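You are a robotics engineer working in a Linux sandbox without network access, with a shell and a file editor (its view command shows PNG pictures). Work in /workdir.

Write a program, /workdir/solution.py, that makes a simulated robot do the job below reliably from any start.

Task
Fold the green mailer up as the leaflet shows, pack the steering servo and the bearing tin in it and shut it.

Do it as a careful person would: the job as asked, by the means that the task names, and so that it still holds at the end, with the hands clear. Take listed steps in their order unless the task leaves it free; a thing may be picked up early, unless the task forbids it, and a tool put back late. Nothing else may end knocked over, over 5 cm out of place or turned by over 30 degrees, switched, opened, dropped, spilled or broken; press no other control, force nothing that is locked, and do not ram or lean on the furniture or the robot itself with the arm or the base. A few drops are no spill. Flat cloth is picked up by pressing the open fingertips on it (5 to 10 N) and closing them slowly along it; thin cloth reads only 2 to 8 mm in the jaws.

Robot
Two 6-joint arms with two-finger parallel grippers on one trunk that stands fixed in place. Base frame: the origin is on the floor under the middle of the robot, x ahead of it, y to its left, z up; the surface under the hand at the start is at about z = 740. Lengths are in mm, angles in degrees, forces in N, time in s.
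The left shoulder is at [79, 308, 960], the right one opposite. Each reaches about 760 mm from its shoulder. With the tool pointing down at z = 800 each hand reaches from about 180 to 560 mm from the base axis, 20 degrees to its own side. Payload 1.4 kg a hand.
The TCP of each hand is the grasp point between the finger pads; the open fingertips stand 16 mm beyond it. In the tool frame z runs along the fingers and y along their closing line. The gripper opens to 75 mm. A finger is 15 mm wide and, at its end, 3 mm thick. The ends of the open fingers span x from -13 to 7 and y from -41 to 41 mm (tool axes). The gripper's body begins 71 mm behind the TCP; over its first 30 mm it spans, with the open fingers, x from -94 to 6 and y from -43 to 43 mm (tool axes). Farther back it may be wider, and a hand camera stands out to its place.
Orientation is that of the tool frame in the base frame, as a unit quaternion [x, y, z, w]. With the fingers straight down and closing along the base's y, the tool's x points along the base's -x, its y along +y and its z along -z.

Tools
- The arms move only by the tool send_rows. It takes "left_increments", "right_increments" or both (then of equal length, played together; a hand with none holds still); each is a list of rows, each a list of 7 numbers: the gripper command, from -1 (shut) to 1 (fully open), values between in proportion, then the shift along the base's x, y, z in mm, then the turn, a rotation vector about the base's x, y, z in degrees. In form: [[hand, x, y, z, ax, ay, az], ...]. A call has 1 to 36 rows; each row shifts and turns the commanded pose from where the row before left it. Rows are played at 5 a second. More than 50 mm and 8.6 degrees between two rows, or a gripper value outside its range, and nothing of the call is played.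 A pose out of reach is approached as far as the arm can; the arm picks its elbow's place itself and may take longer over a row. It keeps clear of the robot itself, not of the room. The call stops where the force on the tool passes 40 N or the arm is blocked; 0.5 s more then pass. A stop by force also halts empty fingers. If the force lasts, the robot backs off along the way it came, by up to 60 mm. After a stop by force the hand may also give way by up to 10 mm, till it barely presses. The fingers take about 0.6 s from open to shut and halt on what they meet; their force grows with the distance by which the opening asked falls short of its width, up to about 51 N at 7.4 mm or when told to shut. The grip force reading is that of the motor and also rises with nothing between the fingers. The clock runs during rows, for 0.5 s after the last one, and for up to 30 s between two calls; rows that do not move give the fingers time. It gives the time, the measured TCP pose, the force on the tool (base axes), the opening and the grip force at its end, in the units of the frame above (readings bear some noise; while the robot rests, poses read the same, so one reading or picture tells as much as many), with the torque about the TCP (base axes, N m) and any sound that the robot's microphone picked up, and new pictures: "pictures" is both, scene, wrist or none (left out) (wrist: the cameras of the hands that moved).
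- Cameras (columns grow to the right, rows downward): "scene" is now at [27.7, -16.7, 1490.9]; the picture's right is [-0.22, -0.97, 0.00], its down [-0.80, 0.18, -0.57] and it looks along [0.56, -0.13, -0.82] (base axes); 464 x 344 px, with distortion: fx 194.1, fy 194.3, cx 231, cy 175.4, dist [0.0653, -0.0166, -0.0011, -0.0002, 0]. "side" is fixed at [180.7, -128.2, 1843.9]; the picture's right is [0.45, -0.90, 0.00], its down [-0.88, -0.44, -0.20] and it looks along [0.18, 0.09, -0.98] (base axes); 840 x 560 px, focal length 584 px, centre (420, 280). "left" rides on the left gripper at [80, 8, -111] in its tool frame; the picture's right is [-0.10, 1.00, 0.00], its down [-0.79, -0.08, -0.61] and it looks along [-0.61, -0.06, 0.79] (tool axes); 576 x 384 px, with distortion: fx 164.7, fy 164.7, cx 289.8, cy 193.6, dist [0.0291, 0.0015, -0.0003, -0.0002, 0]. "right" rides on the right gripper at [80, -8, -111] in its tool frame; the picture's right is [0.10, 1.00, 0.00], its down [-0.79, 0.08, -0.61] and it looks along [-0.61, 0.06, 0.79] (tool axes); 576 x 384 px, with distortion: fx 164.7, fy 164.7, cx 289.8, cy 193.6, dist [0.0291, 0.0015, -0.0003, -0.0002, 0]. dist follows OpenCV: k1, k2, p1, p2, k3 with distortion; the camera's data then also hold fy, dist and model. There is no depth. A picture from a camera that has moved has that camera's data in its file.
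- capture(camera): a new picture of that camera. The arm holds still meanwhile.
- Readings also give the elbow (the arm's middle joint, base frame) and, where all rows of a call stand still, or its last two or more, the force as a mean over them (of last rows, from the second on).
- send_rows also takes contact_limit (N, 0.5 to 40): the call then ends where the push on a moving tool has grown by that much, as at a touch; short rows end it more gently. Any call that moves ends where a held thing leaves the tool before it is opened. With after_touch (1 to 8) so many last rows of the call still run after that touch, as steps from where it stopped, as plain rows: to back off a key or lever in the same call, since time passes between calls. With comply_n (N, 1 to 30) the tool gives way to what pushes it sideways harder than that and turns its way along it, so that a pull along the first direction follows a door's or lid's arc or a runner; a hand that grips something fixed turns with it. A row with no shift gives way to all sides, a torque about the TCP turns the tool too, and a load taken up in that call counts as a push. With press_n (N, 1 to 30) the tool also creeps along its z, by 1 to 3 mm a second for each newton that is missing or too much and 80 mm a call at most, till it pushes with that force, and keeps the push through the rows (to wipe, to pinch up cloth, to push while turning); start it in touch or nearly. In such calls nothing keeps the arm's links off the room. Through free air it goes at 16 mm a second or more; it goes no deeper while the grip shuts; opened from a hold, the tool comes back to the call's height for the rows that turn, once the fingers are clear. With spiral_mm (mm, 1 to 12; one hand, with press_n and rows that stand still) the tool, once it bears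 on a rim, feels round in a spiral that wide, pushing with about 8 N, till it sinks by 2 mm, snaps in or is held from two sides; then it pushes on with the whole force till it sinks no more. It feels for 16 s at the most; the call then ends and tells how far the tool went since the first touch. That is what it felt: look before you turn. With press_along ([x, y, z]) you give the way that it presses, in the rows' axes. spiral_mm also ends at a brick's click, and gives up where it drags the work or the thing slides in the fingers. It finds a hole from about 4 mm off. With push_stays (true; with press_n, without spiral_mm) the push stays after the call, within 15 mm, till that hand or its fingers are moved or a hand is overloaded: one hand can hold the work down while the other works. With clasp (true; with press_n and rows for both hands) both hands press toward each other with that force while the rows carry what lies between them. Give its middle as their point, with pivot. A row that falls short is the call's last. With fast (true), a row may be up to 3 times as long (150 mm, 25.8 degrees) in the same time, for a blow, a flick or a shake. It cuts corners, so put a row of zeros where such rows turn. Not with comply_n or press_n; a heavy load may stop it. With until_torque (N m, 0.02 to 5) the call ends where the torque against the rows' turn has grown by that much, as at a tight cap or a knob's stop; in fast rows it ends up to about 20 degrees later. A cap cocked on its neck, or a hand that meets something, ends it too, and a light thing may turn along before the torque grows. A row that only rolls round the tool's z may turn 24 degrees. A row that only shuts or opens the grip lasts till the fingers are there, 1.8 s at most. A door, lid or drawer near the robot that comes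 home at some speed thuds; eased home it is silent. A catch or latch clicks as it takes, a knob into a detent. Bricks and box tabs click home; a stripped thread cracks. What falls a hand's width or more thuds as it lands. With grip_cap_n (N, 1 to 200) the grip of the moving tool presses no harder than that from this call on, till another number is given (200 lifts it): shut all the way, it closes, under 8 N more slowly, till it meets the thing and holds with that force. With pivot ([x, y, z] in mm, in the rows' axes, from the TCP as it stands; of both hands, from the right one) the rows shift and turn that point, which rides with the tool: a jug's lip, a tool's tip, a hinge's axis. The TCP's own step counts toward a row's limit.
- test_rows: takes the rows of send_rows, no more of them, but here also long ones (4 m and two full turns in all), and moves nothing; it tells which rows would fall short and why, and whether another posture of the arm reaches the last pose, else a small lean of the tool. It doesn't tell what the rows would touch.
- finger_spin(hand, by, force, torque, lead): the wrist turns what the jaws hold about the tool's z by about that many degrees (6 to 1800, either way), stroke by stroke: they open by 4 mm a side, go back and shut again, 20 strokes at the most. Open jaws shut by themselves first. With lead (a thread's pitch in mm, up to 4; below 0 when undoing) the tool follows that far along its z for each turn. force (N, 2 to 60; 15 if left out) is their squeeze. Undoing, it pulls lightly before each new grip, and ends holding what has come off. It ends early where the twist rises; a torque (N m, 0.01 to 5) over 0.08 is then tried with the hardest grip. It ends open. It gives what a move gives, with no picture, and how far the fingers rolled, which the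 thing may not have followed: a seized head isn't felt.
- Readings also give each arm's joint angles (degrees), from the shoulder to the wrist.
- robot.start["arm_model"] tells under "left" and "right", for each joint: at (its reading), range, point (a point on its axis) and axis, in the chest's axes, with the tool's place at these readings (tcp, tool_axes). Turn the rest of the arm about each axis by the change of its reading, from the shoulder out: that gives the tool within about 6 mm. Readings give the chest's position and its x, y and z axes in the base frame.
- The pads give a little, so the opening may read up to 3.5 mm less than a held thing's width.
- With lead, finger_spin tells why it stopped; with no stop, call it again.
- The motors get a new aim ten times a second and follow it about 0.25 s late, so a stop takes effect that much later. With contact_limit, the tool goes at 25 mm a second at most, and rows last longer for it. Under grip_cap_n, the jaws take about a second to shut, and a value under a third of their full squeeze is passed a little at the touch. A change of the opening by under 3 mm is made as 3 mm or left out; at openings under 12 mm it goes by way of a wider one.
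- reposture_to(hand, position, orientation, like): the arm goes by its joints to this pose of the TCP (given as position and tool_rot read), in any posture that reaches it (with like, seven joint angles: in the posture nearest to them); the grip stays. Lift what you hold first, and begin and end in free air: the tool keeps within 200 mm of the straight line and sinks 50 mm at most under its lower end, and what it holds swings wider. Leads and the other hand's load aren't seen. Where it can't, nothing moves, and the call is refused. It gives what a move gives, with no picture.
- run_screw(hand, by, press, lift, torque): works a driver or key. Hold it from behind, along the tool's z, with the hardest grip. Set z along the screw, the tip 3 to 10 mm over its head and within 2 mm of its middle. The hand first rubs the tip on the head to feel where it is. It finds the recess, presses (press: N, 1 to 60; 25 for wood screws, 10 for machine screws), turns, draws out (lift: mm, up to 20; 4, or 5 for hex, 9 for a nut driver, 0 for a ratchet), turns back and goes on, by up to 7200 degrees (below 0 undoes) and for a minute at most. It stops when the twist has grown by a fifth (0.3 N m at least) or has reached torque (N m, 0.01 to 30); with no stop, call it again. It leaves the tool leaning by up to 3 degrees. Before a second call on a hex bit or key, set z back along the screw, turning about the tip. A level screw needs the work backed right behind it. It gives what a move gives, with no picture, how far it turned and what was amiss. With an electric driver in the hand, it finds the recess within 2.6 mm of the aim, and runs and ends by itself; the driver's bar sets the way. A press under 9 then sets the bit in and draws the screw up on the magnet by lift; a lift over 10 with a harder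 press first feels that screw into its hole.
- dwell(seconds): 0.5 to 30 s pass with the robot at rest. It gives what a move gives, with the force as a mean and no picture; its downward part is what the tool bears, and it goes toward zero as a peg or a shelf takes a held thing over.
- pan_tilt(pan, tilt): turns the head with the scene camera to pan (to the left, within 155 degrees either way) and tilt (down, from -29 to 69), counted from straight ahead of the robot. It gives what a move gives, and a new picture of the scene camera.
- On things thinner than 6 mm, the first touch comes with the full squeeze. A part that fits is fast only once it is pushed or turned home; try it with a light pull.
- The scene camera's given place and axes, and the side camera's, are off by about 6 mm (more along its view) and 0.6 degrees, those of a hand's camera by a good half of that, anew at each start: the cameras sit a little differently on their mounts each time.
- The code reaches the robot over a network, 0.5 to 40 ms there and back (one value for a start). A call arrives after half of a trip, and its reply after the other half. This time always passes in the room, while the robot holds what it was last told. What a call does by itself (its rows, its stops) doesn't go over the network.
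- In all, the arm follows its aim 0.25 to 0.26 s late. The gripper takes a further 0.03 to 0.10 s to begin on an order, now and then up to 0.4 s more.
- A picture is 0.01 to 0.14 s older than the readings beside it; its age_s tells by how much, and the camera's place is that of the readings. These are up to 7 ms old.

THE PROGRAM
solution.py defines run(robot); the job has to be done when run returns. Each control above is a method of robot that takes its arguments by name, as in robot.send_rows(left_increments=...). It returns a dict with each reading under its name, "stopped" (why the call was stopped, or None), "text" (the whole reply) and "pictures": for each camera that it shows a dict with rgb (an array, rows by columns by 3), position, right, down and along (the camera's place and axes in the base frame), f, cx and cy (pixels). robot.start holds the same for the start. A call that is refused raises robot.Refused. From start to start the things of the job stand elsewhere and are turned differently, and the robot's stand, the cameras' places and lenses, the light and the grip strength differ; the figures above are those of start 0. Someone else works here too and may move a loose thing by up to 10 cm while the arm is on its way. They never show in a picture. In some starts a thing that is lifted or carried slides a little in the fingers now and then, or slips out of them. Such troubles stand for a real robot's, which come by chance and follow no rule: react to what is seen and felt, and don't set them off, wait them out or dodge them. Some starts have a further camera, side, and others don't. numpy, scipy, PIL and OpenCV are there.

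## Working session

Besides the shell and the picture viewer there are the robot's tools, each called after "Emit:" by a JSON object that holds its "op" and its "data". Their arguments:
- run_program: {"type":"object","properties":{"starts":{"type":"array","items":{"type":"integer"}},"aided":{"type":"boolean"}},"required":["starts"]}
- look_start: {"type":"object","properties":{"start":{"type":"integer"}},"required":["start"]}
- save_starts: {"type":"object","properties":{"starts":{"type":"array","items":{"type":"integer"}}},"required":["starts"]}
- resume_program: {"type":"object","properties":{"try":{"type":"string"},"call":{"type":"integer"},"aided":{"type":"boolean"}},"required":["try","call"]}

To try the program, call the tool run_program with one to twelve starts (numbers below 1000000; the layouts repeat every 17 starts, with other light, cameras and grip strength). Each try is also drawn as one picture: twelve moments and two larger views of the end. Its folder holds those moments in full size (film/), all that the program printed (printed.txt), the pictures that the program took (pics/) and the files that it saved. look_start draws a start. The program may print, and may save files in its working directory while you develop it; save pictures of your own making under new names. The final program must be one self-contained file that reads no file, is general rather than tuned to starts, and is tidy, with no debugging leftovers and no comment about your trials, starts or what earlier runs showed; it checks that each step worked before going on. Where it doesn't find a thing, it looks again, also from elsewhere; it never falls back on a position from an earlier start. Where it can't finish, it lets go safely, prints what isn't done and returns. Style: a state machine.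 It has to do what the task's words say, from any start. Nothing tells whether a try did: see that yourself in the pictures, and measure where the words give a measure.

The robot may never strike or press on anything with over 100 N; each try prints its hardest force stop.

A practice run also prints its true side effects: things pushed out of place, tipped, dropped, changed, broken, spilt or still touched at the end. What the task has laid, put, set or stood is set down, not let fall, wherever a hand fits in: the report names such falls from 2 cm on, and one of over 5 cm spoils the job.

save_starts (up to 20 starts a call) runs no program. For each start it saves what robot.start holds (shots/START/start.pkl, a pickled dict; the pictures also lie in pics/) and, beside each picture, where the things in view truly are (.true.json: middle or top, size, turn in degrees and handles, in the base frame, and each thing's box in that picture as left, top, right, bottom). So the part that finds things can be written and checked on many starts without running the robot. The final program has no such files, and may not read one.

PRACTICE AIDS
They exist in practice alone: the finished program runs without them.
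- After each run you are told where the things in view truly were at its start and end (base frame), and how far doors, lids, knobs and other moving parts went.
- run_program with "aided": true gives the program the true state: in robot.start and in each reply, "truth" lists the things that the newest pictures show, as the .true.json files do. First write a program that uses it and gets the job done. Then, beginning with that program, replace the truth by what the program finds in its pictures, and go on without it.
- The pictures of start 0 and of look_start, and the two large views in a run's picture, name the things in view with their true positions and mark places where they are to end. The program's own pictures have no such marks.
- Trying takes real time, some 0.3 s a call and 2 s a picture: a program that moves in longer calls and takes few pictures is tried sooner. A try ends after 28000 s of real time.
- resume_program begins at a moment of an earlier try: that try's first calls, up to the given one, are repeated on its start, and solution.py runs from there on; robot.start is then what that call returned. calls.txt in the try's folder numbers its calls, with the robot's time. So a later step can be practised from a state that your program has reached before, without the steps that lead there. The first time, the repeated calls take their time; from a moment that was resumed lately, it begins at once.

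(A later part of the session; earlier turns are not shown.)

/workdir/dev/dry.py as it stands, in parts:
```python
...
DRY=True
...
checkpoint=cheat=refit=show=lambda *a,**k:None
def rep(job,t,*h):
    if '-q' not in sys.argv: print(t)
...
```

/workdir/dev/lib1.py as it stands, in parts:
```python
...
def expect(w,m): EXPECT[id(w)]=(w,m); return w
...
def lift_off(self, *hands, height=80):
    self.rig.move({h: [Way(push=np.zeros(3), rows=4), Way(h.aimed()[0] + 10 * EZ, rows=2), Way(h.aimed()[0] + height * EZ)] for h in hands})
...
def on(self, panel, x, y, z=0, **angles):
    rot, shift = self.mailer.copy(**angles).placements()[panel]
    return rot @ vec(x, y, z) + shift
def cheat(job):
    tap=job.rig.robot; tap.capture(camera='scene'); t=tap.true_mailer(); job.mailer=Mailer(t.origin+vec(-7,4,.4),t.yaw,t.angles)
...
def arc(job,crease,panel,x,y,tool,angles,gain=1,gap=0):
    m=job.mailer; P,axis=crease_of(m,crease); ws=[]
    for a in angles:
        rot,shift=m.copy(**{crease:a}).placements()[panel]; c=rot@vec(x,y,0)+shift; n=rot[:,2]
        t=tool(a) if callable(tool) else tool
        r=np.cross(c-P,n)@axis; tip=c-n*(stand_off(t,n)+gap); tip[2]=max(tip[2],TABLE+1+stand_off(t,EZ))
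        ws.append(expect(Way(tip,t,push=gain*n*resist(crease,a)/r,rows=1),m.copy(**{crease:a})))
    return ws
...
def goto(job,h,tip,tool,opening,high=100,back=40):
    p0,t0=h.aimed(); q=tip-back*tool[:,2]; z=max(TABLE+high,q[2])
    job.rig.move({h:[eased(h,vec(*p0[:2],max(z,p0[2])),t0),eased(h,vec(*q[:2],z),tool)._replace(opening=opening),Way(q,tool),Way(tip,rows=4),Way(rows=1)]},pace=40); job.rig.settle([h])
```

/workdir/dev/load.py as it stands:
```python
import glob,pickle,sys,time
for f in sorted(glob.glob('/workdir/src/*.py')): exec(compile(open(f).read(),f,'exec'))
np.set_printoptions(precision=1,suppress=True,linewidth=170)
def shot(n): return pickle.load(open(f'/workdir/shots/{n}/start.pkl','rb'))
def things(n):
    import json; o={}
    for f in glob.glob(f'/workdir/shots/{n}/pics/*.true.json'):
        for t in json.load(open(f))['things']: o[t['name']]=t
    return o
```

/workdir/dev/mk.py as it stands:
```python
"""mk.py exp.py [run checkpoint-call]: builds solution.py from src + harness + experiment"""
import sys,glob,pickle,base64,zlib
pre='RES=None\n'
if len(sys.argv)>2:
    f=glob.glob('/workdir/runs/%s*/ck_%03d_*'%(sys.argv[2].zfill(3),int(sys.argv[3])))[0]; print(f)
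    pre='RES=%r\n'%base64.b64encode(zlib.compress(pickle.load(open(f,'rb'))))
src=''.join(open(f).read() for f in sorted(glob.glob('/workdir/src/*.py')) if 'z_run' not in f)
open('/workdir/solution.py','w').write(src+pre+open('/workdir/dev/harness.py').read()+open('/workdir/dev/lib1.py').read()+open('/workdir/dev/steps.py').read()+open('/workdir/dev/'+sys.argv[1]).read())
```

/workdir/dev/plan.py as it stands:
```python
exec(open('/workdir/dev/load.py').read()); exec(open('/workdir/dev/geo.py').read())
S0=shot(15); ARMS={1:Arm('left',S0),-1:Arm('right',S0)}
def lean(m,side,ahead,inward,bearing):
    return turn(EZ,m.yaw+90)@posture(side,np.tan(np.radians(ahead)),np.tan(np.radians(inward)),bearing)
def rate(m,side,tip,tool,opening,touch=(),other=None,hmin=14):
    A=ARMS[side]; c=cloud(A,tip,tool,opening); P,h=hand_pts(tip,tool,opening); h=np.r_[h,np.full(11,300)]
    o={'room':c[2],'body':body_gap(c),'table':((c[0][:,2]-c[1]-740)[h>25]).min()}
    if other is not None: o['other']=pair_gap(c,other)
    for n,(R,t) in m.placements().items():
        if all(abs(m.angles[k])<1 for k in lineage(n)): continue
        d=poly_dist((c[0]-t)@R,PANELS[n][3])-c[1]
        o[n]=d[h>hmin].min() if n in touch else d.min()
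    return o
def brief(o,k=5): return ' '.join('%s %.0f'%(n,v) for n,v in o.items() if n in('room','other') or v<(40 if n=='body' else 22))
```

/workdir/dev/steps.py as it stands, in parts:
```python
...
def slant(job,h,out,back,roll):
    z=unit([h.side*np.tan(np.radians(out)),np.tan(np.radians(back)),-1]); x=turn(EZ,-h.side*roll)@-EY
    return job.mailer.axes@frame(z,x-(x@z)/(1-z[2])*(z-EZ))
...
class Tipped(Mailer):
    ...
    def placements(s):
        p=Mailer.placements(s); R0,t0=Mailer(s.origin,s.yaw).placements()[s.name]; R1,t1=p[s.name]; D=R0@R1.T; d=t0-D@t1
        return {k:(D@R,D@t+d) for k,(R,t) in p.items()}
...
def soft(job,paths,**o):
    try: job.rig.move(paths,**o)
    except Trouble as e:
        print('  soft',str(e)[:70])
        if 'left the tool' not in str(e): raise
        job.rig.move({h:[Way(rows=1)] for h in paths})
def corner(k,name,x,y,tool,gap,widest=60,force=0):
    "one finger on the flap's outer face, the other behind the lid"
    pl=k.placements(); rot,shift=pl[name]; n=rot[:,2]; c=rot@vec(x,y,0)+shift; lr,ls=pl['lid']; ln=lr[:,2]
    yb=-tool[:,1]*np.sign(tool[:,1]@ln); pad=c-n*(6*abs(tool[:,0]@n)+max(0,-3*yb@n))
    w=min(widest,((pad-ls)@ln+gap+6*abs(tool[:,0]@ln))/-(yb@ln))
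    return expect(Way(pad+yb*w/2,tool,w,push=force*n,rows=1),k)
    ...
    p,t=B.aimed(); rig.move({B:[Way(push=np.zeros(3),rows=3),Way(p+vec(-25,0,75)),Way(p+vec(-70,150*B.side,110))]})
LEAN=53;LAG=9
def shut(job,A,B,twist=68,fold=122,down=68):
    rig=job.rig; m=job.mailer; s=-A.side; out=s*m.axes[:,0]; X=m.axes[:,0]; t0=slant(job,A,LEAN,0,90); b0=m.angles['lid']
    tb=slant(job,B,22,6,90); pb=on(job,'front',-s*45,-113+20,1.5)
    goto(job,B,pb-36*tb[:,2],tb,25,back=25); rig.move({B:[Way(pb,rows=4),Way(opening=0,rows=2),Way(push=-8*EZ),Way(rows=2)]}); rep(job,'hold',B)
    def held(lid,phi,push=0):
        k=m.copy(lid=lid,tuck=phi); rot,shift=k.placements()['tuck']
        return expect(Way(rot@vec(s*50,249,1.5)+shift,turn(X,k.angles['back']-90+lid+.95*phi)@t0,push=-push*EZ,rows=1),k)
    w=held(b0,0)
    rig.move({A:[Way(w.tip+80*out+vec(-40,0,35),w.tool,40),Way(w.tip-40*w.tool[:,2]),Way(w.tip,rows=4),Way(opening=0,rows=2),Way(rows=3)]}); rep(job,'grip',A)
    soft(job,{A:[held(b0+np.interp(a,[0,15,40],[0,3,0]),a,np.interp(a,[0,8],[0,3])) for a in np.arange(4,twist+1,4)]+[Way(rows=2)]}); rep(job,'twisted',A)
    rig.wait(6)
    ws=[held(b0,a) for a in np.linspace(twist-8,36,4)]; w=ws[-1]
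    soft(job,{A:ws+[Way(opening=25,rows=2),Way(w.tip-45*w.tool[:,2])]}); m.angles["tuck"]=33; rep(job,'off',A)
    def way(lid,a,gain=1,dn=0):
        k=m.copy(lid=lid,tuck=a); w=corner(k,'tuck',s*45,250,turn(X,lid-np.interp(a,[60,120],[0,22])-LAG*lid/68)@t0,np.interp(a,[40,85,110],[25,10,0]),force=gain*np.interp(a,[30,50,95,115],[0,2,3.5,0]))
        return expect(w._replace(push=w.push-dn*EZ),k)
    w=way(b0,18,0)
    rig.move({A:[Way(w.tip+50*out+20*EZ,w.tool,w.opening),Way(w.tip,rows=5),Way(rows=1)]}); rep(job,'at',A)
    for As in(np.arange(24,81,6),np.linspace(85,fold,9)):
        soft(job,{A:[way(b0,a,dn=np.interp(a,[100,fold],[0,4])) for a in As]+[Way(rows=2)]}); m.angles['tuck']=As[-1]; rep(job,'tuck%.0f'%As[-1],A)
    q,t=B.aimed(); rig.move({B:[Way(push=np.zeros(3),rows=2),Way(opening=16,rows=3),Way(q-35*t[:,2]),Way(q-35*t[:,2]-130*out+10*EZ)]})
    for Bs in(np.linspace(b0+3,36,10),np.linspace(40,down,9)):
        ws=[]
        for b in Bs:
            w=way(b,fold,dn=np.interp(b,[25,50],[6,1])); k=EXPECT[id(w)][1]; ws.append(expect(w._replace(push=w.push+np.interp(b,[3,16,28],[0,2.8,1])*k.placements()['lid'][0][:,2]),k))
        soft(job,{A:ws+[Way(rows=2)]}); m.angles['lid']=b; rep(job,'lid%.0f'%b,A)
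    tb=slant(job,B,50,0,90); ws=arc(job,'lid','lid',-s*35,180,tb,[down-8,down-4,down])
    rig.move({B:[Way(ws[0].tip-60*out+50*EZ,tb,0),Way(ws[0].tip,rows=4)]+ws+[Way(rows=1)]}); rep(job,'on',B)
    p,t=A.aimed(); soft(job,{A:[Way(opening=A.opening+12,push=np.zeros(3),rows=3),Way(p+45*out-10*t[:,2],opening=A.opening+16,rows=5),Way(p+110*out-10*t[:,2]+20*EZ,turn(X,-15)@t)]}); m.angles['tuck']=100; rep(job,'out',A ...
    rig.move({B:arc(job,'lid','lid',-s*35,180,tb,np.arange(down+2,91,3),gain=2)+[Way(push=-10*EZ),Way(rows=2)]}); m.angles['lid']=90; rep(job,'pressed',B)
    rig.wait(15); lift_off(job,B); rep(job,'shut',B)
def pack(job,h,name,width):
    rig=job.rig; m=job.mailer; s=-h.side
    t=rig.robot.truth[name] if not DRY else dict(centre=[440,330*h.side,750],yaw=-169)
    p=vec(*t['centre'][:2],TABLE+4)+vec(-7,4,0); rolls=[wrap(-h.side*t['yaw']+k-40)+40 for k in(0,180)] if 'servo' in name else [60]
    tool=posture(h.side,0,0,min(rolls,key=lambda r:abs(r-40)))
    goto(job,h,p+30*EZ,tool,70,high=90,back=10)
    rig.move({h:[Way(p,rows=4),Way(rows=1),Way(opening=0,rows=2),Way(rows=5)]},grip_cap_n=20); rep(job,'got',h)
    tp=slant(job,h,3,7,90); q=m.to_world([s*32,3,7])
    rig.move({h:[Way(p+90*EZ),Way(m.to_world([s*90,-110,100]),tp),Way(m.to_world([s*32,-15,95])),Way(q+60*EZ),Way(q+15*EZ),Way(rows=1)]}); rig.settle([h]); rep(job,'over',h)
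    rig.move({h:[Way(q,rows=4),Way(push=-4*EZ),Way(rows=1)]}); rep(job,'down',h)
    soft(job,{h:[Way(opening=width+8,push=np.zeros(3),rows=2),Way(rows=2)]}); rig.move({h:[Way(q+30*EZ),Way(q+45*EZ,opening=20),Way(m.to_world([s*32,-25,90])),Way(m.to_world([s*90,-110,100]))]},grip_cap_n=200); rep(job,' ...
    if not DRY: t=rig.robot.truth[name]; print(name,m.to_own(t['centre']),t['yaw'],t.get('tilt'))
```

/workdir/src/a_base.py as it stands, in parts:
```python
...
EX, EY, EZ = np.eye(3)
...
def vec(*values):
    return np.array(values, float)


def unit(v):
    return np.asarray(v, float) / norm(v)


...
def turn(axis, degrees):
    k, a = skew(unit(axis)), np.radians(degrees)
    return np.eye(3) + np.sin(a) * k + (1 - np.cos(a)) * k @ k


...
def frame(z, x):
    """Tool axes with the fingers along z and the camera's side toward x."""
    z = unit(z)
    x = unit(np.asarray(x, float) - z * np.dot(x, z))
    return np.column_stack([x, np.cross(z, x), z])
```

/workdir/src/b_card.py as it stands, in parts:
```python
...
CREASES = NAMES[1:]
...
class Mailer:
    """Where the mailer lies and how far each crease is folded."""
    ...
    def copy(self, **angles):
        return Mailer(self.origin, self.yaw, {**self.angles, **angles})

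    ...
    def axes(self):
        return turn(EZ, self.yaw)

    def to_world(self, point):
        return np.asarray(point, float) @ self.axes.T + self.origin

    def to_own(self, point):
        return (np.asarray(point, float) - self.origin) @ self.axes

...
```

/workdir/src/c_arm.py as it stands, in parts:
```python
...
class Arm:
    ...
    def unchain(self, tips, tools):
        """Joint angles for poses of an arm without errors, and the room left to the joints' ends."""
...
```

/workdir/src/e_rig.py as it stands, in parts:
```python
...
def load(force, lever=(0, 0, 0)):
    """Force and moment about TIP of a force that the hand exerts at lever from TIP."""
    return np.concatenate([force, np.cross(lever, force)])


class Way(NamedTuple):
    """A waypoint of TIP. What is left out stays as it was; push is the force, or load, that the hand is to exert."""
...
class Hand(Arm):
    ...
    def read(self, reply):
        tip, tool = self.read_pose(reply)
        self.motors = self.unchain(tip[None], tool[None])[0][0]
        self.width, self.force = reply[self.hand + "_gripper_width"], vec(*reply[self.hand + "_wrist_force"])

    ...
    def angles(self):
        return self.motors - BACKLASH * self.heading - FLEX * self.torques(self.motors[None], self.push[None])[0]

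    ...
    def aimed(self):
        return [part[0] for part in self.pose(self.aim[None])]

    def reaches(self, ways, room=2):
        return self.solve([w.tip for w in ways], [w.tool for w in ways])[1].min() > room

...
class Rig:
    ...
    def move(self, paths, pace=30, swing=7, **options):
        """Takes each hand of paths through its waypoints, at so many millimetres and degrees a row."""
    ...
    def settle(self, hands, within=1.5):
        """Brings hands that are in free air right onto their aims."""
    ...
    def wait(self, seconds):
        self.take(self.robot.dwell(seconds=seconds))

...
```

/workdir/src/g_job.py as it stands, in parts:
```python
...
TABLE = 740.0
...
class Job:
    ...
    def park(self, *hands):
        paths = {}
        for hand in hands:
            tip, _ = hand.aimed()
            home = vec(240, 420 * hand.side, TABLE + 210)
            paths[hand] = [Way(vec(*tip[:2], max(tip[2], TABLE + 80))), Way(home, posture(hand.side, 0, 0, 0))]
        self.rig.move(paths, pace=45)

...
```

View /workdir/start0/pics/000_scene.png

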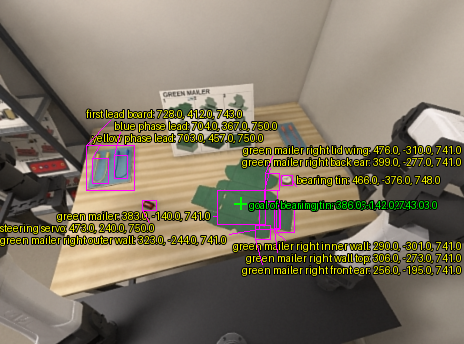

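```bash
cd /workdir && python3 - <<'E'
s=open('dev/steps.py').read()
i=s.index('def pack(')
s=s[:i]+'''def pack(job,h,name,width,x0,lean=35):
    rig=job.rig; m=job.mailer; s=-h.side
    t=rig.robot.truth[name] if not DRY else dict(centre=[440,330*h.side,750],yaw=-169)
    c=vec(*t['centre'][:2],TABLE+6)+vec(-7,4,0)
    us=[turn(EZ,t['yaw']+k)@EX for k in((0,180) if 'servo' in name else range(0,360,15))]
    opts=[(c+2*u,frame(u*np.sin(np.radians(lean))-EZ*np.cos(np.radians(lean)),-u)) for u in us]
    good=[(u[0],p,tool) for u,(p,tool) in zip(us,opts) if h.reaches([Way(p,tool),Way(p+80*EZ,tool)],8)]
    _,p,tool=max(good,key=lambda g:g[0])
    rig.move({h:[Way(p+90*EZ,tool,70),Way(p+28*EZ),Way(rows=1)]}); rig.settle([h])
    rig.move({h:[Way(p,rows=4),Way(rows=1),Way(opening=0,rows=2),Way(rows=5)]},grip_cap_n=20); rep(job,'got',h)
    tp=slant(job,h,0,lean,0); q=m.to_world([x0,5,9])
    rig.move({h:[Way(p+82*EZ),Way(m.to_world([s*170,-25,88]),tp),Way(m.to_world([x0,-25,88])),Way(q+70*EZ),Way(q+15*EZ),Way(rows=1)]}); rig.settle([h]); rep(job,'over',h)
    rig.move({h:[Way(q,rows=4),Way(push=-4*EZ),Way(rows=1)]}); rep(job,'down',h)
    soft(job,{h:[Way(opening=width+8,push=np.zeros(3),rows=2),Way(rows=2)]}); rig.move({h:[Way(q+30*EZ),Way(q+70*EZ),Way(m.to_world([x0,-25,88])),Way(m.to_world([s*170,-25,88]))]},grip_cap_n=200); rep(job,'off',h)
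    if not DRY: t=rig.robot.truth[name]; print(name,m.to_own(t['centre']),t['yaw'],t.get('tilt'))
'''
open('dev/steps.py','w').write(s)
E
cat > dev/x23.py <<'E'
def experiment(job):
    L,R=job.left,job.right
    pack(job,R,'bearing tin',47,26); job.park(R); cheat(job)
    pack(job,L,'steering servo',32,-28); job.park(L); cheat(job); checkpoint(job,'packed')
    shut(job,R,L); job.park(L,R); cheat(job); checkpoint(job,'shut'); rep(job,'end')
E
python3 dev/mk.py x23.py 46 423 && python3 dev/dry.py -q
```

```text
/workdir/runs/046_start15/ck_423_wingL.pkl
   pack:1092 n19 R.body 10@13; R.lid 7@16; R.tuck 6@15; R.wingR 7@17
   pack:1093 n6 R.wingR 7@0
   pack>soft:1025 n4 R.wingR 4@1
   pack:1094 n11 R.body 10@5; R.lid 7@1; R.tuck 6@3; R.wingR 4@0
   park:651 n8 R.body 13@0
   pack:1092 n20 L.lid 7@17; L.tuck 6@16; L.wingL 5@18
   pack:1093 n6 L.wingL 5@3
   pack>soft:1025 n4 L.wingL 5@0
   pack:1094 n10 L.lid 7@0; L.tuck 6@2; L.wingL 5@0
   shut:1053 n10 L.front 5@5
   shut:1058 n27 L.front 5@0; R.tuck 8@23
   shut>soft:1025 n19 L.front 5@0; R.tuck 8@0
   shut>soft:1025 n8 L.front 5@0; R.tuck 8@3
   shut:1067 n11 L.front 5@0
   shut>soft:1025 n12 L.front 5@0; R.tuck 6@0
   shut>soft:1025 n11 L.front 5@0; R.lid 5@6; R.wingR 7@6
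   shut:1070 n12 L.front 5@0; R.lid 6@0; R.wingR 8@0; pair 38@1
   shut>soft:1025 n12 R.lid 6@0
   shut>soft:1025 n11 R.lid 7@0; R.tuck 8@8
   shut:1077 n13 R.lid 0@9; R.tuck 7@9; R.wingR 0@9
   shut>soft:1025 n11 R.front 7@2
```

```bash
cd /workdir && python3 - <<'E'
s=open('dev/steps.py').read()
s=s.replace("Way(m.to_world([s*170,-25,88]),tp),Way(m.to_world([x0,-25,88])),Way(q+70*EZ),","Way(m.to_world([s*170,-25,84]),tt),Way(m.to_world([x0,-25,84])),Way(q+70*EZ,tp),")
s=s.replace("Way(q+70*EZ),Way(m.to_world([x0,-25,88])),Way(m.to_world([s*170,-25,88]))]","Way(q+70*EZ),Way(m.to_world([x0,-25,84]),tt),Way(m.to_world([s*170,-25,84]))]")
s=s.replace("tp=slant(job,h,0,lean,0); q=m.to_world([x0,5,9])","tp=slant(job,h,-4,lean,0); tt=slant(job,h,0,lean-8,0); q=m.to_world([x0,4,9])")
open('dev/steps.py','w').write(s)
E
python3 dev/mk.py x23.py 46 423 && python3 dev/dry.py -q | head -9
```

```text
/workdir/runs/046_start15/ck_423_wingL.pkl
   pack:1092 n19 R.lid 7@16; R.tuck 7@15; R.wingR 6@11
   pack:1094 n11 R.lid 7@2; R.tuck 6@3; R.wingR 6@6
   pack:1092 n20 L.lid 7@17; L.tuck 6@16; L.wingL 6@12
   pack:1094 n10 L.lid 7@1; L.tuck 6@2; L.wingL 5@7
   shut:1053 n10 L.front 5@5
   shut:1058 n27 L.front 5@0; R.tuck 8@23
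   shut>soft:1025 n19 L.front 5@0; R.tuck 8@0
   shut>soft:1025 n8 L.front 5@0; R.tuck 8@3
   shut:1067 n11 L.front 5@0
```

Emit:
{"op": "resume_program", "data": {"try": "046_start15", "call": 423, "aided": true}}

```text
start 15: the program ran to its end; ended at 918 s after 72 calls; force stops 0; side effects: none; picture: runs/048_start15/film.png
truly, at the start (base frame, mm): green mailer middle [364.0, -44.0, 741.0], turned -73.0 degrees; steering servo middle [481.0, 223.0, 750.0], turned -75.0 degrees; green mailer inside top [367.0, -43.0, 743.0], turned -73.0 degrees; bearing tin middle [467.0, -410.0, 748.0], turned -74.0 degrees; green mailer left outer wall middle [328.0, 71.0, 741.0], turned to -0.0 degrees (shut 90.0, open 0.0); green mailer left wall top middle [318.0, 102.0, 741.0], turned to 0.0 degrees (shut 90.0, open 0.0); green mailer left inner wall middle [308.0, 133.0, 741.0], turned to 0.0 degrees (shut 90.0, open 0.0); green mailer left back ear middle [409.0, 86.0, 741.0], turned to 0.0 degrees (shut 90.0, open 0.0); green mailer left front ear middle [252.0, 37.0, 741.0], turned to -0.0 degrees (shut 90.0, open 0.0); green mailer back wall middle [443.0, -19.0, 741.0], turned to -0.0 degrees (shut 90.0, open 0.0); green mailer front wall middle [284.0, -69.0, 741.0], turned to 0.0 degrees (shut 90.0, open 0.0); green mailer left lid wing middle [492.0, 102.0, 741.0], turned to 0.0 degrees (shut 90.0, open 0.0); green mailer lid middle [521.0, 5.0, 741.0], turned to -0.0 degrees (shut 90.0, open 0.0); green mailer right outer wall middle [400.0, -159.0, 741.0], turned to -0.0 degrees (shut 90.0, open 0.0); green mailer right back ear middle [475.0, -126.0, 741.0], turned to 0.0 degrees (shut 90.0, open 0.0); green mailer right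 front ear middle [318.0, -175.0, 741.0], turned to -0.0 degrees (shut 90.0, open 0.0)
truly, at the end (base frame, mm): green mailer middle [344.0, 4.0, 741.0], turned -158.0 degrees; steering servo middle [365.0, 22.0, 753.0], turned 117.0 degrees; green mailer inside top [345.0, 1.0, 743.0], turned -158.0 degrees; bearing tin middle [323.0, -21.0, 751.0], turned -133.0 degrees; green mailer right lid wing middle [279.0, -51.0, 851.0], turned to 85.2 degrees (shut 90.0, open 0.0); green mailer lid middle [362.0, -40.0, 853.0], turned to 6.0 degrees (shut 90.0, open 0.0); green mailer front wall middle [323.0, 54.0, 771.0], turned to 89.8 degrees (shut 90.0, open 0.0); green mailer tuck flap middle [354.0, -21.0, 926.0], turned to 28.5 degrees (shut 90.0, open 0.0); green mailer right wall top middle [263.0, -29.0, 801.0], turned to 79.6 degrees (shut 90.0, open 0.0); green mailer right outer wall middle [260.0, -30.0, 771.0], turned to 89.6 degrees (shut 90.0, open 0.0); green mailer right inner wall middle [266.0, -28.0, 773.0], turned to 99.6 degrees (shut 90.0, open 0.0); green mailer back wall middle [364.0, -46.0, 771.0], turned to 90.3 degrees (shut 90.0, open 0.0)
truly, parts that move: green mailer left outer wall turns from 90 (shut) to 0 (open) degrees: -0 at the start, -0 to 89.6 on the way, 89.6 at the end; green mailer left wall top turns from 90 (shut) to 0 (open) degrees: 0 at the start, 0 to 80.8 on the way, 80.8 at the end; green mailer left inner wall turns from 90 (shut) to 0 (open) degrees: 0 at the start, 0 to 98.5 on the way, 98.4 at the end; green mailer left back ear turns from 90 (shut) to 0 (open) degrees: 0 at the start, 0 to 0 on the way, 0 at the end; green mailer left front ear turns from 90 (shut) to 0 (open) degrees: -0 at the start,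 -0 to 89.5 on the way, 89.5 at the end; green mailer back wall turns from 90 (shut) to 0 (open) degrees: -0 at the start, -0 to 91.3 on the way, 90.3 at the end; green mailer front wall turns from 90 (shut) to 0 (open) degrees: 0 at the start, 0 to 89.9 on the way, 89.8 at the end; green mailer left lid wing turns from 90 (shut) to 0 (open) degrees: 0 at the start, 0 to 117.7 on the way, 88 at the end
429 got  R(397,76,6) e(-1,1,0) r(1,1,0) F(-1,-2,3) w45 | Louter=90 Ltop=81 Linner=98 Lbackear=90 Lfrontear=90 back=90 front=90 Llidwing=88 lid=2 Router=90 Rbackear=90 Rfrontear=90 Rinner=100 Rtop=80 Rlidwing=86 M(400,-11,741) -91 t0
435 over  R(28,3,23) e(0,-0,0) r(-0,-0,-0) F(-3,3,-2) w45 |  M(400,-11,741) -91 t0
437 down  R(26,2,9) e(-1,-1,0) r(0,-0,0) F(-1,-0,6) w45 |  M(400,-11,741) -91 t0
440 off  R(171,-27,85) e(1,-2,1) r(-0,0,-1) F(-2,3,-0) w55 |  M(400,-11,741) -91 t0
bearing tin [31.9  8.6 10.6] -76.0 0
446 got  L(-293,27,7) e(-1,-2,1) r(-0,0,0) F(-1,-0,3) w27 |  M(400,-11,741) -91 t0
452 over  L(-27,3,23) e(1,-1,-1) r(-0,0,0) F(3,2,-2) w27 |  M(400,-11,741) -91 t0
454 down  L(-27,1,11) e(1,-3,2) r(-0,-0,0) F(-2,-0,7) w27 |  M(400,-11,741) -91 t0
457 off  L(-170,-27,86) e(-0,-2,2) r(-0,-0,1) F(1,4,-1) w40 |  M(400,-11,741) -91 t0
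steering servo [-22.1   6.6  12.6] -180.0 0
465 hold  L(-45,-54,42) e(-0,1,2) r(0,-0,0) F(-4,-3,10) w3 |  M(403,-10,746) -90 t5
467 grip  R(51,48,196) e(1,-0,0) r(0,0,-0) F(3,-0,1) w2 | lid=-1 M(403,-11,745) -90 t4
469 twisted  R(51,16,173) e(1,-4,-2) r(-0,0,1) F(3,1,5) w2 | front=85 lid=10 tuck=56 M(403,-11,741) -90 t0
472 off  R(83,19,222) e(-3,6,11) r(2,1,-0) F(-1,2,2) w25 | front=88 lid=2 tuck=30 M(403,-11,745) -90 t3
474 at  R(45,60,200) e(0,1,3) r(0,0,-0) F(1,1,1) w31 |  M(403,-11,745) -90 t4
476 tuck78  R(46,39,175) e(0,-1,0) r(-1,1,-0) F(0,-4,1) w46 | lid=15 M(403,-11,745) -90 t4
478 tuck122  R(46,34,146) e(1,-2,2) r(-1,1,-0) F(1,-2,2) w35 | lid=22 M(403,-11,745) -90 t4
481 lid36  R(56,-21,101) e(11,-15,-18) r(-5,-3,-1) F(-0,4,-1) w38 | lid=10 M(342,1,741) -122 t0
483 lid68  R(52,-33,66) e(7,-8,-12) r(-2,-2,-0) F(1,1,3) w38 |  M(327,20,741) -133 t0
485 on  L(-40,-1,95) e(-5,5,3) r(0,0,1) F(-3,2,4) w0 | front=90 Llidwing=118 lid=7 tuck=32 M(343,6,741) -155 t0
487 out  R(164,-12,113) e(1,17,10) r(4,0,-1) F(-0,-1,-2) w54 | Llidwing=88 tuck=30 M(344,4,741) -158 t0
489 pressed  L(-49,-30,45) e(-14,-17,-24) r(-4,4,1) F(-0,1,6) w0 |  M(344,4,741) -158 t0
492 shut  L(-34,-5,152) e(1,8,3) r(2,1,1) F(0,-1,-2) w0 |  M(344,4,741) -158 t0
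495 end  |  M(344,4,741) -158 t0
```

```bash
cd /workdir && tail -c 1500 runs/048_start15/printed.txt; python3 - <<'E'
import pickle
L=pickle.load(open('runs/048_start15/log.pkl','rb'))
for l in L:
    if l['n']>=464 and l['r'].get('pictures'):
        print(l['n'],list(l['r']['pictures']),{x['name'][13:]:x['now'] for x in l['r'].get('truth',[]) if 'now' in x and any(k in x['name'] for k in('lid','tuck','back wall'))})
E
python3 dev/sheet.py 48 right 467,469,474,476,478,481 0 0 576 384 0.7 3
```

```text
,0,0) F(3,2,-2) w27 |  M(400,-11,741) -91 t0
454 down  L(-27,1,11) e(1,-3,2) r(-0,-0,0) F(-2,-0,7) w27 |  M(400,-11,741) -91 t0
457 off  L(-170,-27,86) e(-0,-2,2) r(-0,-0,1) F(1,4,-1) w40 |  M(400,-11,741) -91 t0
steering servo [-22.1   6.6  12.6] -180.0 0
465 hold  L(-45,-54,42) e(-0,1,2) r(0,-0,0) F(-4,-3,10) w3 |  M(403,-10,746) -90 t5
467 grip  R(51,48,196) e(1,-0,0) r(0,0,-0) F(3,-0,1) w2 | lid=-1 M(403,-11,745) -90 t4
469 twisted  R(51,16,173) e(1,-4,-2) r(-0,0,1) F(3,1,5) w2 | front=85 lid=10 tuck=56 M(403,-11,741) -90 t0
472 off  R(83,19,222) e(-3,6,11) r(2,1,-0) F(-1,2,2) w25 | front=88 lid=2 tuck=30 M(403,-11,745) -90 t3
474 at  R(45,60,200) e(0,1,3) r(0,0,-0) F(1,1,1) w31 |  M(403,-11,745) -90 t4
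476 tuck78  R(46,39,175) e(0,-1,0) r(-1,1,-0) F(0,-4,1) w46 | lid=15 M(403,-11,745) -90 t4
478 tuck122  R(46,34,146) e(1,-2,2) r(-1,1,-0) F(1,-2,2) w35 | lid=22 M(403,-11,745) -90 t4
481 lid36  R(56,-21,101) e(11,-15,-18) r(-5,-3,-1) F(-0,4,-1) w38 | lid=10 M(342,1,741) -122 t0
483 lid68  R(52,-33,66) e(7,-8,-12) r(-2,-2,-0) F(1,1,3) w38 |  M(327,20,741) -133 t0
485 on  L(-40,-1,95) e(-5,5,3) r(0,0,1) F(-3,2,4) w0 | front=90 Llidwing=118 lid=7 tuck=32 M(343,6,741) -155 t0
487 out  R(164,-12,113) e(1,17,10) r(4,0,-1) F(-0,-1,-2) w54 | Llidwing=88 tuck=30 M(344,4,741) -158 t0
489 pressed  L(-49,-30,45) e(-14,-17,-24) r(-4,4,1) F(-0,1,6) w0 |  M(344,4,741) -158 t0
492 shut  L(-34,-5,152) e(1,8,3) r(2,1,1) F(0,-1,-2) w0 |  M(344,4,741) -158 t0
495 end  |  M(344,4,741) -158 t0
465 ['left'] {'left lid wing': 87.9, 'back wall': 90.1, 'lid': 3.2}
467 ['right'] {'tuck flap': -0.3, 'right lid wing': 85.6, 'left lid wing': 87.9, 'lid': -1.0, 'back wall': 89.9}
469 ['right'] {'tuck flap': 55.6, 'right lid wing': 85.6, 'left lid wing': 87.9, 'lid': 10.2, 'back wall': 90.5}
472 ['right'] {'left lid wing': 87.9, 'tuck flap': 29.9, 'right lid wing': 85.6, 'back wall': 90.1, 'lid': 1.7}
474 ['right'] {'tuck flap': 29.9, 'right lid wing': 85.5, 'left lid wing': 87.9, 'lid': 1.7, 'back wall': 90.1}
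476 ['right'] {'tuck flap': 29.9, 'right lid wing': 85.5, 'left lid wing': 87.9, 'lid': 14.8, 'back wall': 91.3}
478 ['right'] {'right lid wing': 85.5, 'lid': 22.5, 'left lid wing': 87.9, 'tuck flap': 29.1, 'back wall': 91.3}
481 ['right'] {'right lid wing': 85.4, 'lid': 10.0, 'back wall': 91.3, 'tuck flap': 29.0, 'left lid wing': 87.5}
483 ['right'] {'back wall': 91.2, 'lid': 9.1, 'right lid wing': 85.3, 'left lid wing': 87.5, 'tuck flap': 29.0}
485 ['left'] {'left lid wing': 117.7, 'back wall': 90.5, 'lid': 7.4, 'right lid wing': 85.2, 'tuck flap': 32.1}
487 ['right'] {'left lid wing': 88.0, 'lid': 6.4, 'back wall': 90.3, 'tuck flap': 30.0, 'right lid wing': 85.2}
489 ['left'] {'left lid wing': 88.0, 'back wall': 90.3, 'lid': 6.4}
492 ['left'] {'left lid wing': 88.0, 'tuck flap': 28.5, 'lid': 6.0, 'right lid wing': 85.2, 'back wall': 90.3}
494 ['scene'] {'right lid wing': 85.2, 'lid': 6.0, 'tuck flap': 28.5, 'back wall': 90.3}
495 ['scene'] {'right lid wing': 85.2, 'lid': 6.0, 'tuck flap': 28.5, 'back wall': 90.3}
```

View /workdir/tmp/a.png

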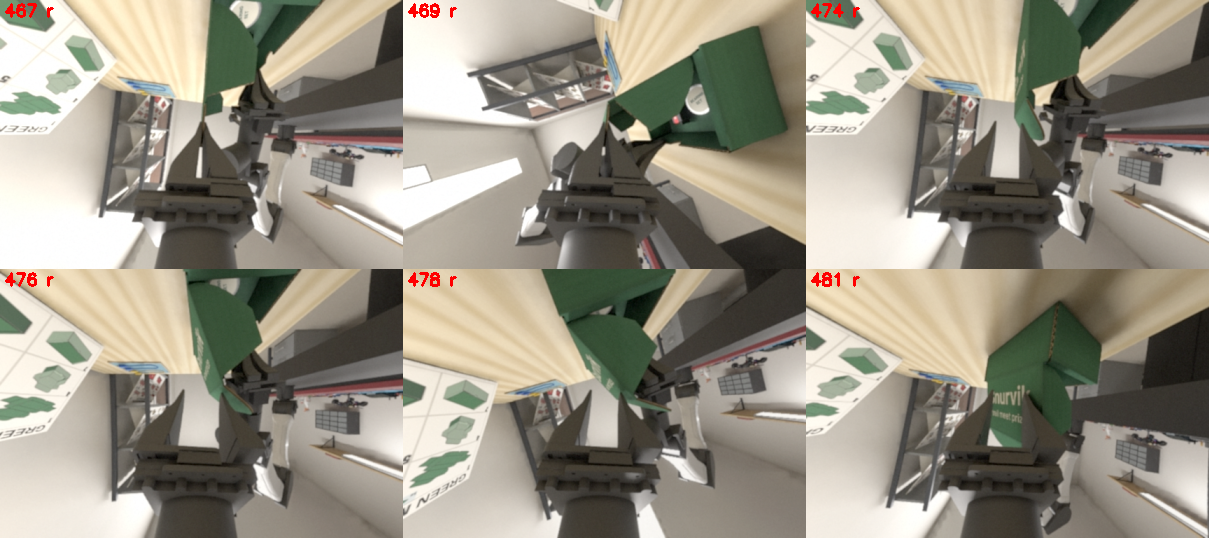

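View /workdir/runs/048_start15/film.png

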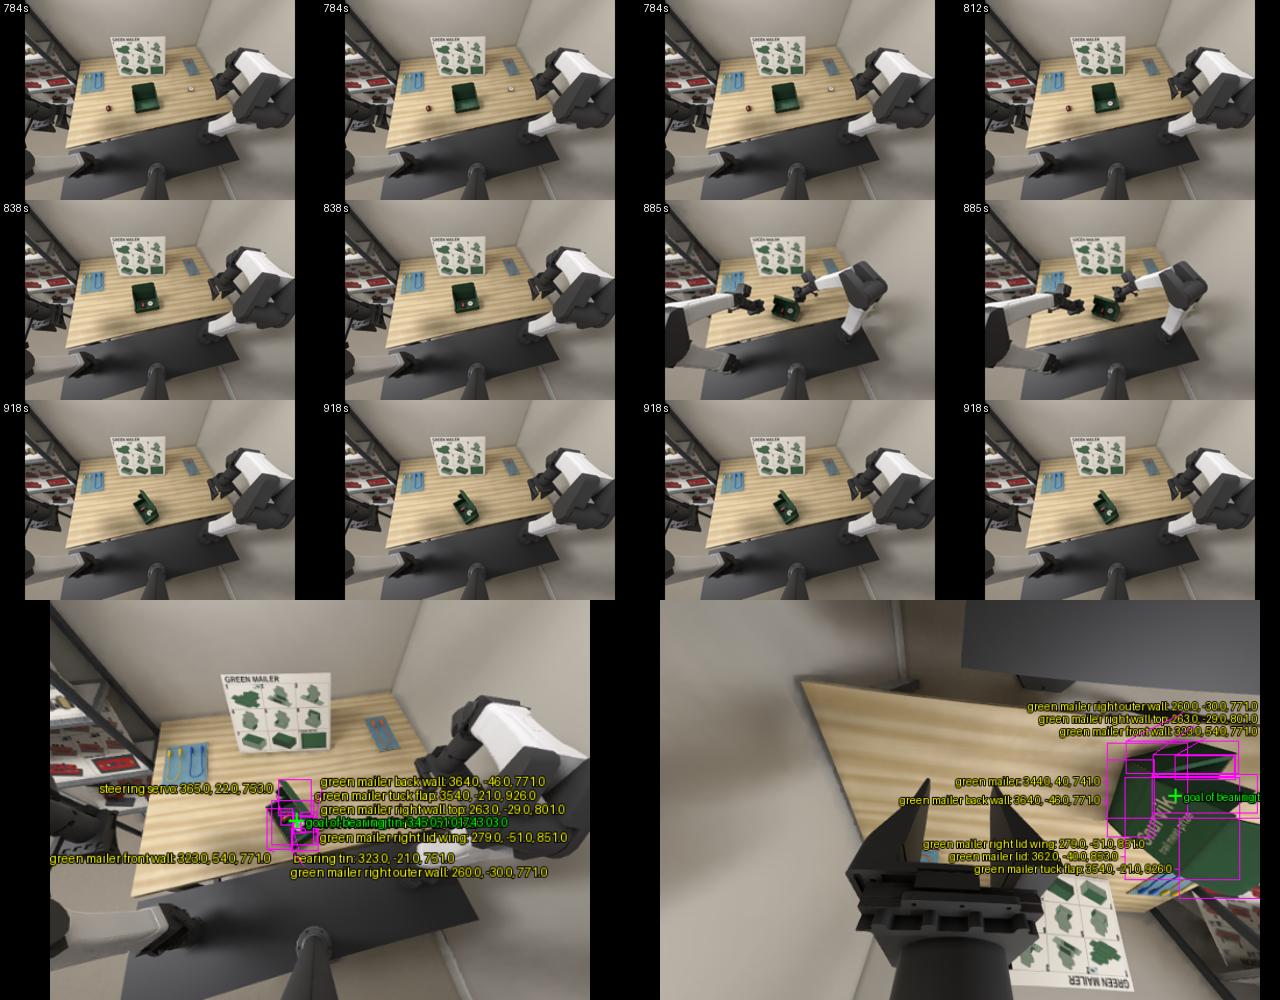

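```bash
cd /workdir
ls runs/048_start15/*.pkl; python3 - <<'E'
s=open('/workdir/dev/steps.py').read()
i=s.index('LEAN=53'); j=s.index('def pack(')
s=s[:i]+'''LEAN=53;LAG=9
def twist_tuck(job,A,B,twist=96):
    rig=job.rig; m=job.mailer; s=-A.side; out=s*m.axes[:,0]; X=m.axes[:,0]; t0=slant(job,A,LEAN,0,90); b0=m.angles['lid']
    tb=slant(job,B,24,0,90); pb=on(job,'front',-s*48,-113+20,1.5)
    goto(job,B,pb-36*tb[:,2],tb,25,back=25); rig.move({B:[Way(pb,rows=4),Way(opening=0,rows=2),Way(push=-5*EZ),Way(rows=2)]}); rep(job,'hold',B)
    def held(lid,phi,push=0,lead=0):
        k=m.copy(lid=lid,tuck=phi); rot,shift=k.placements()['tuck']
        return expect(Way(rot@vec(s*50,251,1.5)+shift,turn(X,k.angles['back']-90+lid+phi+lead)@t0,push=-push*EZ,rows=1),k)
    w=held(b0,m.angles['tuck'])
    rig.move({A:[Way(w.tip+80*out+vec(-40,0,35),w.tool,40),Way(w.tip-40*w.tool[:,2]),Way(w.tip,rows=4),Way(opening=0,rows=2),Way(rows=3)]}); rep(job,'grip',A)
    soft(job,{A:[held(b0+np.interp(a,[0,15,40],[0,3,0]),a,np.interp(a,[0,8,60,90],[0,3,3,5]),np.interp(a,[40,100],[0,-10])) for a in np.arange(4,twist+1,4)]+[Way(rows=2)]}); rep(job,'twisted',A)
    rig.wait(10)
    ws=[held(b0,a) for a in np.linspace(twist-14,54,5)]; w=ws[-1]
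    soft(job,{A:ws+[Way(opening=25,rows=2),Way(w.tip-45*w.tool[:,2])]}); m.angles["tuck"]=50; rep(job,'off',A)
def shut(job,A,B,fold=122,down=68):
    rig=job.rig; m=job.mailer; s=-A.side; out=s*m.axes[:,0]; X=m.axes[:,0]; t0=slant(job,A,LEAN,0,90); b0=m.angles['lid']
    def way(lid,a,dn=0,ahead=0):
        k=m.copy(lid=lid,tuck=a); w=corner(k,'tuck',s*45,253,turn(X,lid-np.interp(a,[60,120],[0,22])-LAG*lid/68)@t0,np.interp(a,[40,85,108],[25,10,0]))
        return expect(w._replace(push=ahead*k.placements()['lid'][0][:,2]-dn*EZ),k)
    w=way(b0,m.angles['tuck']-12)
    rig.move({A:[Way(w.tip+40*out+20*EZ,w.tool,w.opening),Way(w.tip,rows=5),Way(rows=1)]}); rep(job,'at',A)
    for As in(np.linspace(m.angles['tuck']-6,90,9),np.linspace(94,fold,8)):
        soft(job,{A:[way(b0+np.interp(a,[50,70,105,fold],[0,3,3,0]),a,dn=np.interp(a,[45,60,100,fold],[0,2.5,4,5])) for a in As]+[Way(rows=2)]}); m.angles['tuck']=As[-1]; rep(job,'tuck%.0f'%As[-1],A)
    q,t=B.aimed(); rig.move({B:[Way(push=np.zeros(3),rows=2),Way(opening=16,rows=3),Way(q-35*t[:,2]),Way(q-35*t[:,2]-130*out+10*EZ)]})
    for Bs in(np.linspace(b0+3,30,9),np.linspace(34,54,6),np.linspace(57,down,4)):
        soft(job,{A:[way(b,fold,np.interp(b,[0,18,35,55],[6,6,3,2]),np.interp(b,[3,15,25],[0,1,0])) for b in Bs]+[Way(rows=2)]}); m.angles['lid']=Bs[-1]; rep(job,'lid%.0f'%Bs[-1],A)
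    tb=slant(job,B,50,0,90); ws=arc(job,'lid','lid',-s*35,180,tb,[down-8,down-4,down])
    rig.move({B:[Way(ws[0].tip-60*out+50*EZ,tb,0),Way(ws[0].tip,rows=4)]+ws+[Way(rows=1)]}); rep(job,'on',B)
    p,t=A.aimed(); soft(job,{A:[Way(opening=A.opening+12,push=np.zeros(3),rows=3),Way(p+45*out-10*t[:,2],opening=A.opening+16,rows=5),Way(p+110*out-10*t[:,2]+20*EZ,turn(X,-15)@t)]}); m.angles['tuck']=100; rep(job,'out',A)
    rig.move({B:arc(job,'lid','lid',-s*35,180,tb,np.arange(down+2,91,3),gain=2)+[Way(push=-10*EZ),Way(rows=2)]}); m.angles['lid']=90; rep(job,'pressed',B)
    rig.wait(15); lift_off(job,B); rep(job,'shut',B)
'''+s[j:]
open('/workdir/dev/steps.py','w').write(s)
E
cat > dev/x24.py <<'E'
def experiment(job):
    L,R=job.left,job.right
    twist_tuck(job,R,L); checkpoint(job,'twisted')
    shut(job,R,L); job.park(L,R); cheat(job); checkpoint(job,'shut'); rep(job,'end')
E
python3 dev/mk.py x24.py 48 $(ls runs/048_start15/ck_*packed* | sed 's/.*ck_\([0-9]*\)_.*/\1/') && python3 dev/dry.py
```

```text
runs/048_start15/ck_459_packed.pkl
runs/048_start15/ck_494_shut.pkl
runs/048_start15/log.pkl
/workdir/runs/048_start15/ck_459_packed.pkl
   twist_tuck:1053 n10 L.front 5@5
hold
   twist_tuck:1058 n27 L.front 5@0
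grip
  soft the right hand can't reach [408. -57. 900.]
TROUBLE the right hand can't reach [408. -57. 900.] [('experiment', 1097), ('twist_tuck', 1059), ('soft', 1025)]
```

```bash
cd /workdir && cat > tmp/t1.py <<'E'
exec(open('/workdir/dev/plan.py').read())
class J: pass
job=J(); 
def slant(m,side,out,back,roll):
    z=unit([side*np.tan(np.radians(out)),np.tan(np.radians(back)),-1]); x=turn(EZ,-side*roll)@-EY
    return m.axes@frame(z,x-(x@z)/(1-z[2])*(z-EZ))
A=ARMS[-1]; print(A.limits.T)
np.set_printoptions(precision=0,suppress=True,linewidth=170)
for xc,yc in((400,0),(360,0),(400,60)):
  m=Mailer([xc,yc,740],-90,{**dict.fromkeys(CREASES,90.),'lid':0,'tuck':0})
  for lean in(45,53,65,75,89):
    for roll in(90,-90):
        o=[]
        for a in (0,20,40,60,70,80,90,100):
            rot,shift=m.copy(tuck=a).placements()['tuck']; tip=rot@vec(50,251,1.5)+shift; t=turn(m.axes[:,0],a)@slant(m,-1,lean,0,roll)
            q,room=A.unchain(tip[None],t[None]); rm=np.minimum(q[0]-A.limits[:,0],A.limits[:,1]-q[0])
            o.append('%4.0f/J%d'%(room[0],rm.argmin()+1))
        print(xc,yc,lean,roll,' '.join(o))
E
python3 tmp/t1.py
```

```text
[[-148.  -88.    2.  -88.    2. -118.]
 [ 173.  118.  175.   88.  178.  118.]]
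400 0 45 90   37/J4   55/J5   44/J3   26/J3   20/J3    1/J4  -20/J4  -36/J4
400 0 45 -90   10/J6   10/J6   13/J6   18/J6   21/J6    3/J4  -14/J4  -29/J4
400 0 53 90   39/J5   46/J5   41/J3   25/J3   20/J3   -0/J4  -20/J4  -35/J4
400 0 53 -90   10/J6   11/J6   14/J6   18/J6   21/J4    5/J4  -10/J4  -23/J4
400 0 65 90   27/J5   32/J5   38/J5   26/J3   16/J4   -1/J4  -17/J4  -29/J4
400 0 65 -90    6/J6    9/J6   13/J6   18/J6   21/J4    8/J4   -4/J4  -14/J4
400 0 75 90   17/J5   21/J5   25/J5   27/J4   13/J4   -0/J4  -12/J4  -23/J4
400 0 75 -90   -4/J6    2/J6    8/J6   16/J6   20/J6   11/J4    2/J4   -6/J4
400 0 89 90    8/J5    9/J5   10/J5    9/J4    4/J4   -1/J4   -5/J4   -8/J4
400 0 89 -90  -56/J6  -37/J6  -18/J6    1/J6    8/J5    8/J5    8/J5    8/J5
360 0 45 90   43/J4   57/J3   36/J3   19/J3   13/J3   -5/J4  -28/J4  -45/J4
360 0 45 -90    8/J6    8/J6   11/J6   17/J6   16/J3   -4/J4  -23/J4  -38/J4
360 0 53 90   39/J5   48/J5   33/J3   17/J3   12/J3   -7/J4  -29/J4  -45/J4
360 0 53 -90    8/J6    9/J6   12/J6   17/J6   15/J4   -2/J4  -19/J4  -32/J4
360 0 65 90   28/J5   34/J5   30/J3   18/J3   11/J4   -9/J4  -26/J4  -39/J4
360 0 65 -90    4/J6    7/J6   11/J6   17/J6   14/J4    1/J4  -11/J4  -22/J4
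360 0 75 90   18/J5   23/J5   27/J5   20/J3    7/J4   -8/J4  -21/J4  -32/J4
360 0 75 -90   -6/J6   -0/J6    7/J6   15/J6   14/J4    4/J4   -5/J4  -14/J4
360 0 89 90    9/J5   10/J5   11/J5    2/J4   -3/J4   -8/J4  -13/J4  -17/J4
360 0 89 -90  -57/J6  -37/J6  -18/J6    0/J6    5/J4    4/J4    3/J4    2/J4
400 60 45 90   41/J4   60/J5   51/J3   34/J3   27/J4    8/J4  -11/J4  -26/J4
400 60 45 -90   -0/J6    1/J6    6/J6   13/J6   18/J6    7/J4   -9/J4  -22/J4
400 60 53 90   42/J5   52/J5   47/J3   33/J3   23/J4    5/J4  -12/J4  -25/J4
400 60 53 -90   -2/J6    1/J6    6/J6   14/J6   18/J6    7/J4   -6/J4  -18/J4
400 60 65 90   31/J5   39/J5   44/J3   32/J4   18/J4    3/J4  -10/J4  -22/J4
400 60 65 -90   -9/J6   -3/J6    4/J6   13/J6   18/J6   10/J4   -0/J4   -9/J4
400 60 75 90   23/J5   29/J5   34/J5   25/J4   14/J4    3/J4   -8/J4  -16/J4
400 60 75 -90  -22/J6  -12/J6   -1/J6   11/J6   16/J6   12/J4    5/J4   -2/J4
400 60 89 90   16/J5   18/J5   18/J4   10/J4    6/J4    2/J4   -2/J4   -4/J4
400 60 89 -90  -59/J6  -39/J6  -20/J6   -1/J6    9/J6   13/J4   13/J4   12/J4
```

```bash
cd /workdir && python3 - <<'E'
s=open('/workdir/dev/steps.py').read()
s=s.replace("def twist_tuck(job,A,B,twist=96):","def twist_tuck(job,A,B,twist=80):")
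s=s.replace("""def held(lid,phi,push=0,lead=0):
        k=m.copy(lid=lid,tuck=phi); rot,shift=k.placements()['tuck']
        return expect(Way(rot@vec(s*50,251,1.5)+shift,turn(X,k.angles['back']-90+lid+phi+lead)@t0,push=-push*EZ,rows=1),k)""","""def held(lid,phi,push=0,back=0):
        k=m.copy(lid=lid,tuck=phi); rot,shift=k.placements()['tuck']
        return expect(Way(rot@vec(s*50,251,1.5)+shift,turn(X,k.angles['back']-90+lid+phi)@t0,push=back*m.axes[:,1]-push*EZ,rows=1),k)""")
s=s.replace("held(b0+np.interp(a,[0,15,40],[0,3,0]),a,np.interp(a,[0,8,60,90],[0,3,3,5]),np.interp(a,[40,100],[0,-10]))","held(b0+np.interp(a,[0,15,40,80],[0,2,-2,-8]),a,np.interp(a,[0,8],[0,3]),np.interp(a,[0,15,80],[0,1.5,3]))")
s=s.replace("np.linspace(twist-14,54,5)","np.linspace(twist-14,48,4)").replace('m.angles["tuck"]=50','m.angles["tuck"]=45')
open('/workdir/dev/steps.py','w').write(s)
E
python3 dev/mk.py x24.py 48 459 && python3 dev/dry.py
```

```text
/workdir/runs/048_start15/ck_459_packed.pkl
   twist_tuck:1053 n10 L.front 5@5
hold
   twist_tuck:1058 n27 L.front 5@0
grip
   twist_tuck>soft:1025 n22 L.front 5@0; L.wingL 8@3
twisted
   twist_tuck>soft:1025 n8 L.front 5@0
off
   shut:1069 n13 L.front 5@0
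at
   shut>soft:1025 n11 L.front 5@0; L.tuck 0@7; L.wingL 6@5
tuck90
   shut>soft:1025 n10 L.front 5@0; L.tuck 1@0; L.wingL 6@0; R.lid 5@4; R.wingR 7@4
tuck122
   shut:1072 n12 L.front 5@0; R.lid 6@0; R.wingR 8@0; pair 38@1
   shut>soft:1025 n11 R.lid 6@0
lid30
   shut>soft:1025 n8 R.lid 7@0; R.tuck 8@5
lid54
   shut>soft:1025 n6 R.front 6@3; R.lid 8@0; R.tuck 8@3
lid68
   shut:1076 n13 R.front 6@0; R.lid 0@9; R.tuck 8@0; R.wingR 0@9
on
   shut>soft:1025 n11 R.front 5@1; R.topR 7@3
out
pressed
shut
end
```

```bash
cd /workdir && python3 - <<'E'
s=open('/workdir/dev/steps.py').read()
rel="    q,t=B.aimed(); rig.move({B:[Way(push=np.zeros(3),rows=2),Way(opening=16,rows=3),Way(q-35*t[:,2]),Way(q-35*t[:,2]-130*out+10*EZ)]})\n"
s=s.replace(rel,"")
s=s.replace("""m.angles["tuck"]=45; rep(job,'off',A)\n""","""m.angles["tuck"]=45; rep(job,'off',A)\n"""+rel)
s=s.replace("m.angles['lid']=Bs[-1]; rep(job,'lid%.0f'%Bs[-1],A)","m.angles['lid']=Bs[-1]; rep(job,'lid%.0f'%Bs[-1],A); assert DRY or abs(rig.robot.truth['green mailer']['yaw']-m.yaw)<8")
open('/workdir/dev/steps.py','w').write(s)
E
python3 dev/mk.py x24.py 48 459 && python3 dev/dry.py -q
```

```text
/workdir/runs/048_start15/ck_459_packed.pkl
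   twist_tuck:1053 n10 L.front 5@5
   twist_tuck:1058 n27 L.front 5@0
   twist_tuck>soft:1025 n22 L.front 5@0; L.wingL 8@3
   twist_tuck>soft:1025 n8 L.front 5@0
   twist_tuck:1063 n12 L.front 5@0
   shut>soft:1025 n10 R.lid 5@4; R.wingR 7@4
   shut>soft:1025 n11 R.lid 6@0
   shut>soft:1025 n8 R.lid 7@0; R.tuck 8@5
   shut>soft:1025 n6 R.front 6@3; R.lid 8@0; R.tuck 8@3
   shut:1076 n13 R.front 6@0; R.lid 0@9; R.tuck 8@0; R.wingR 0@9
   shut>soft:1025 n11 R.front 5@1; R.topR 7@3
```

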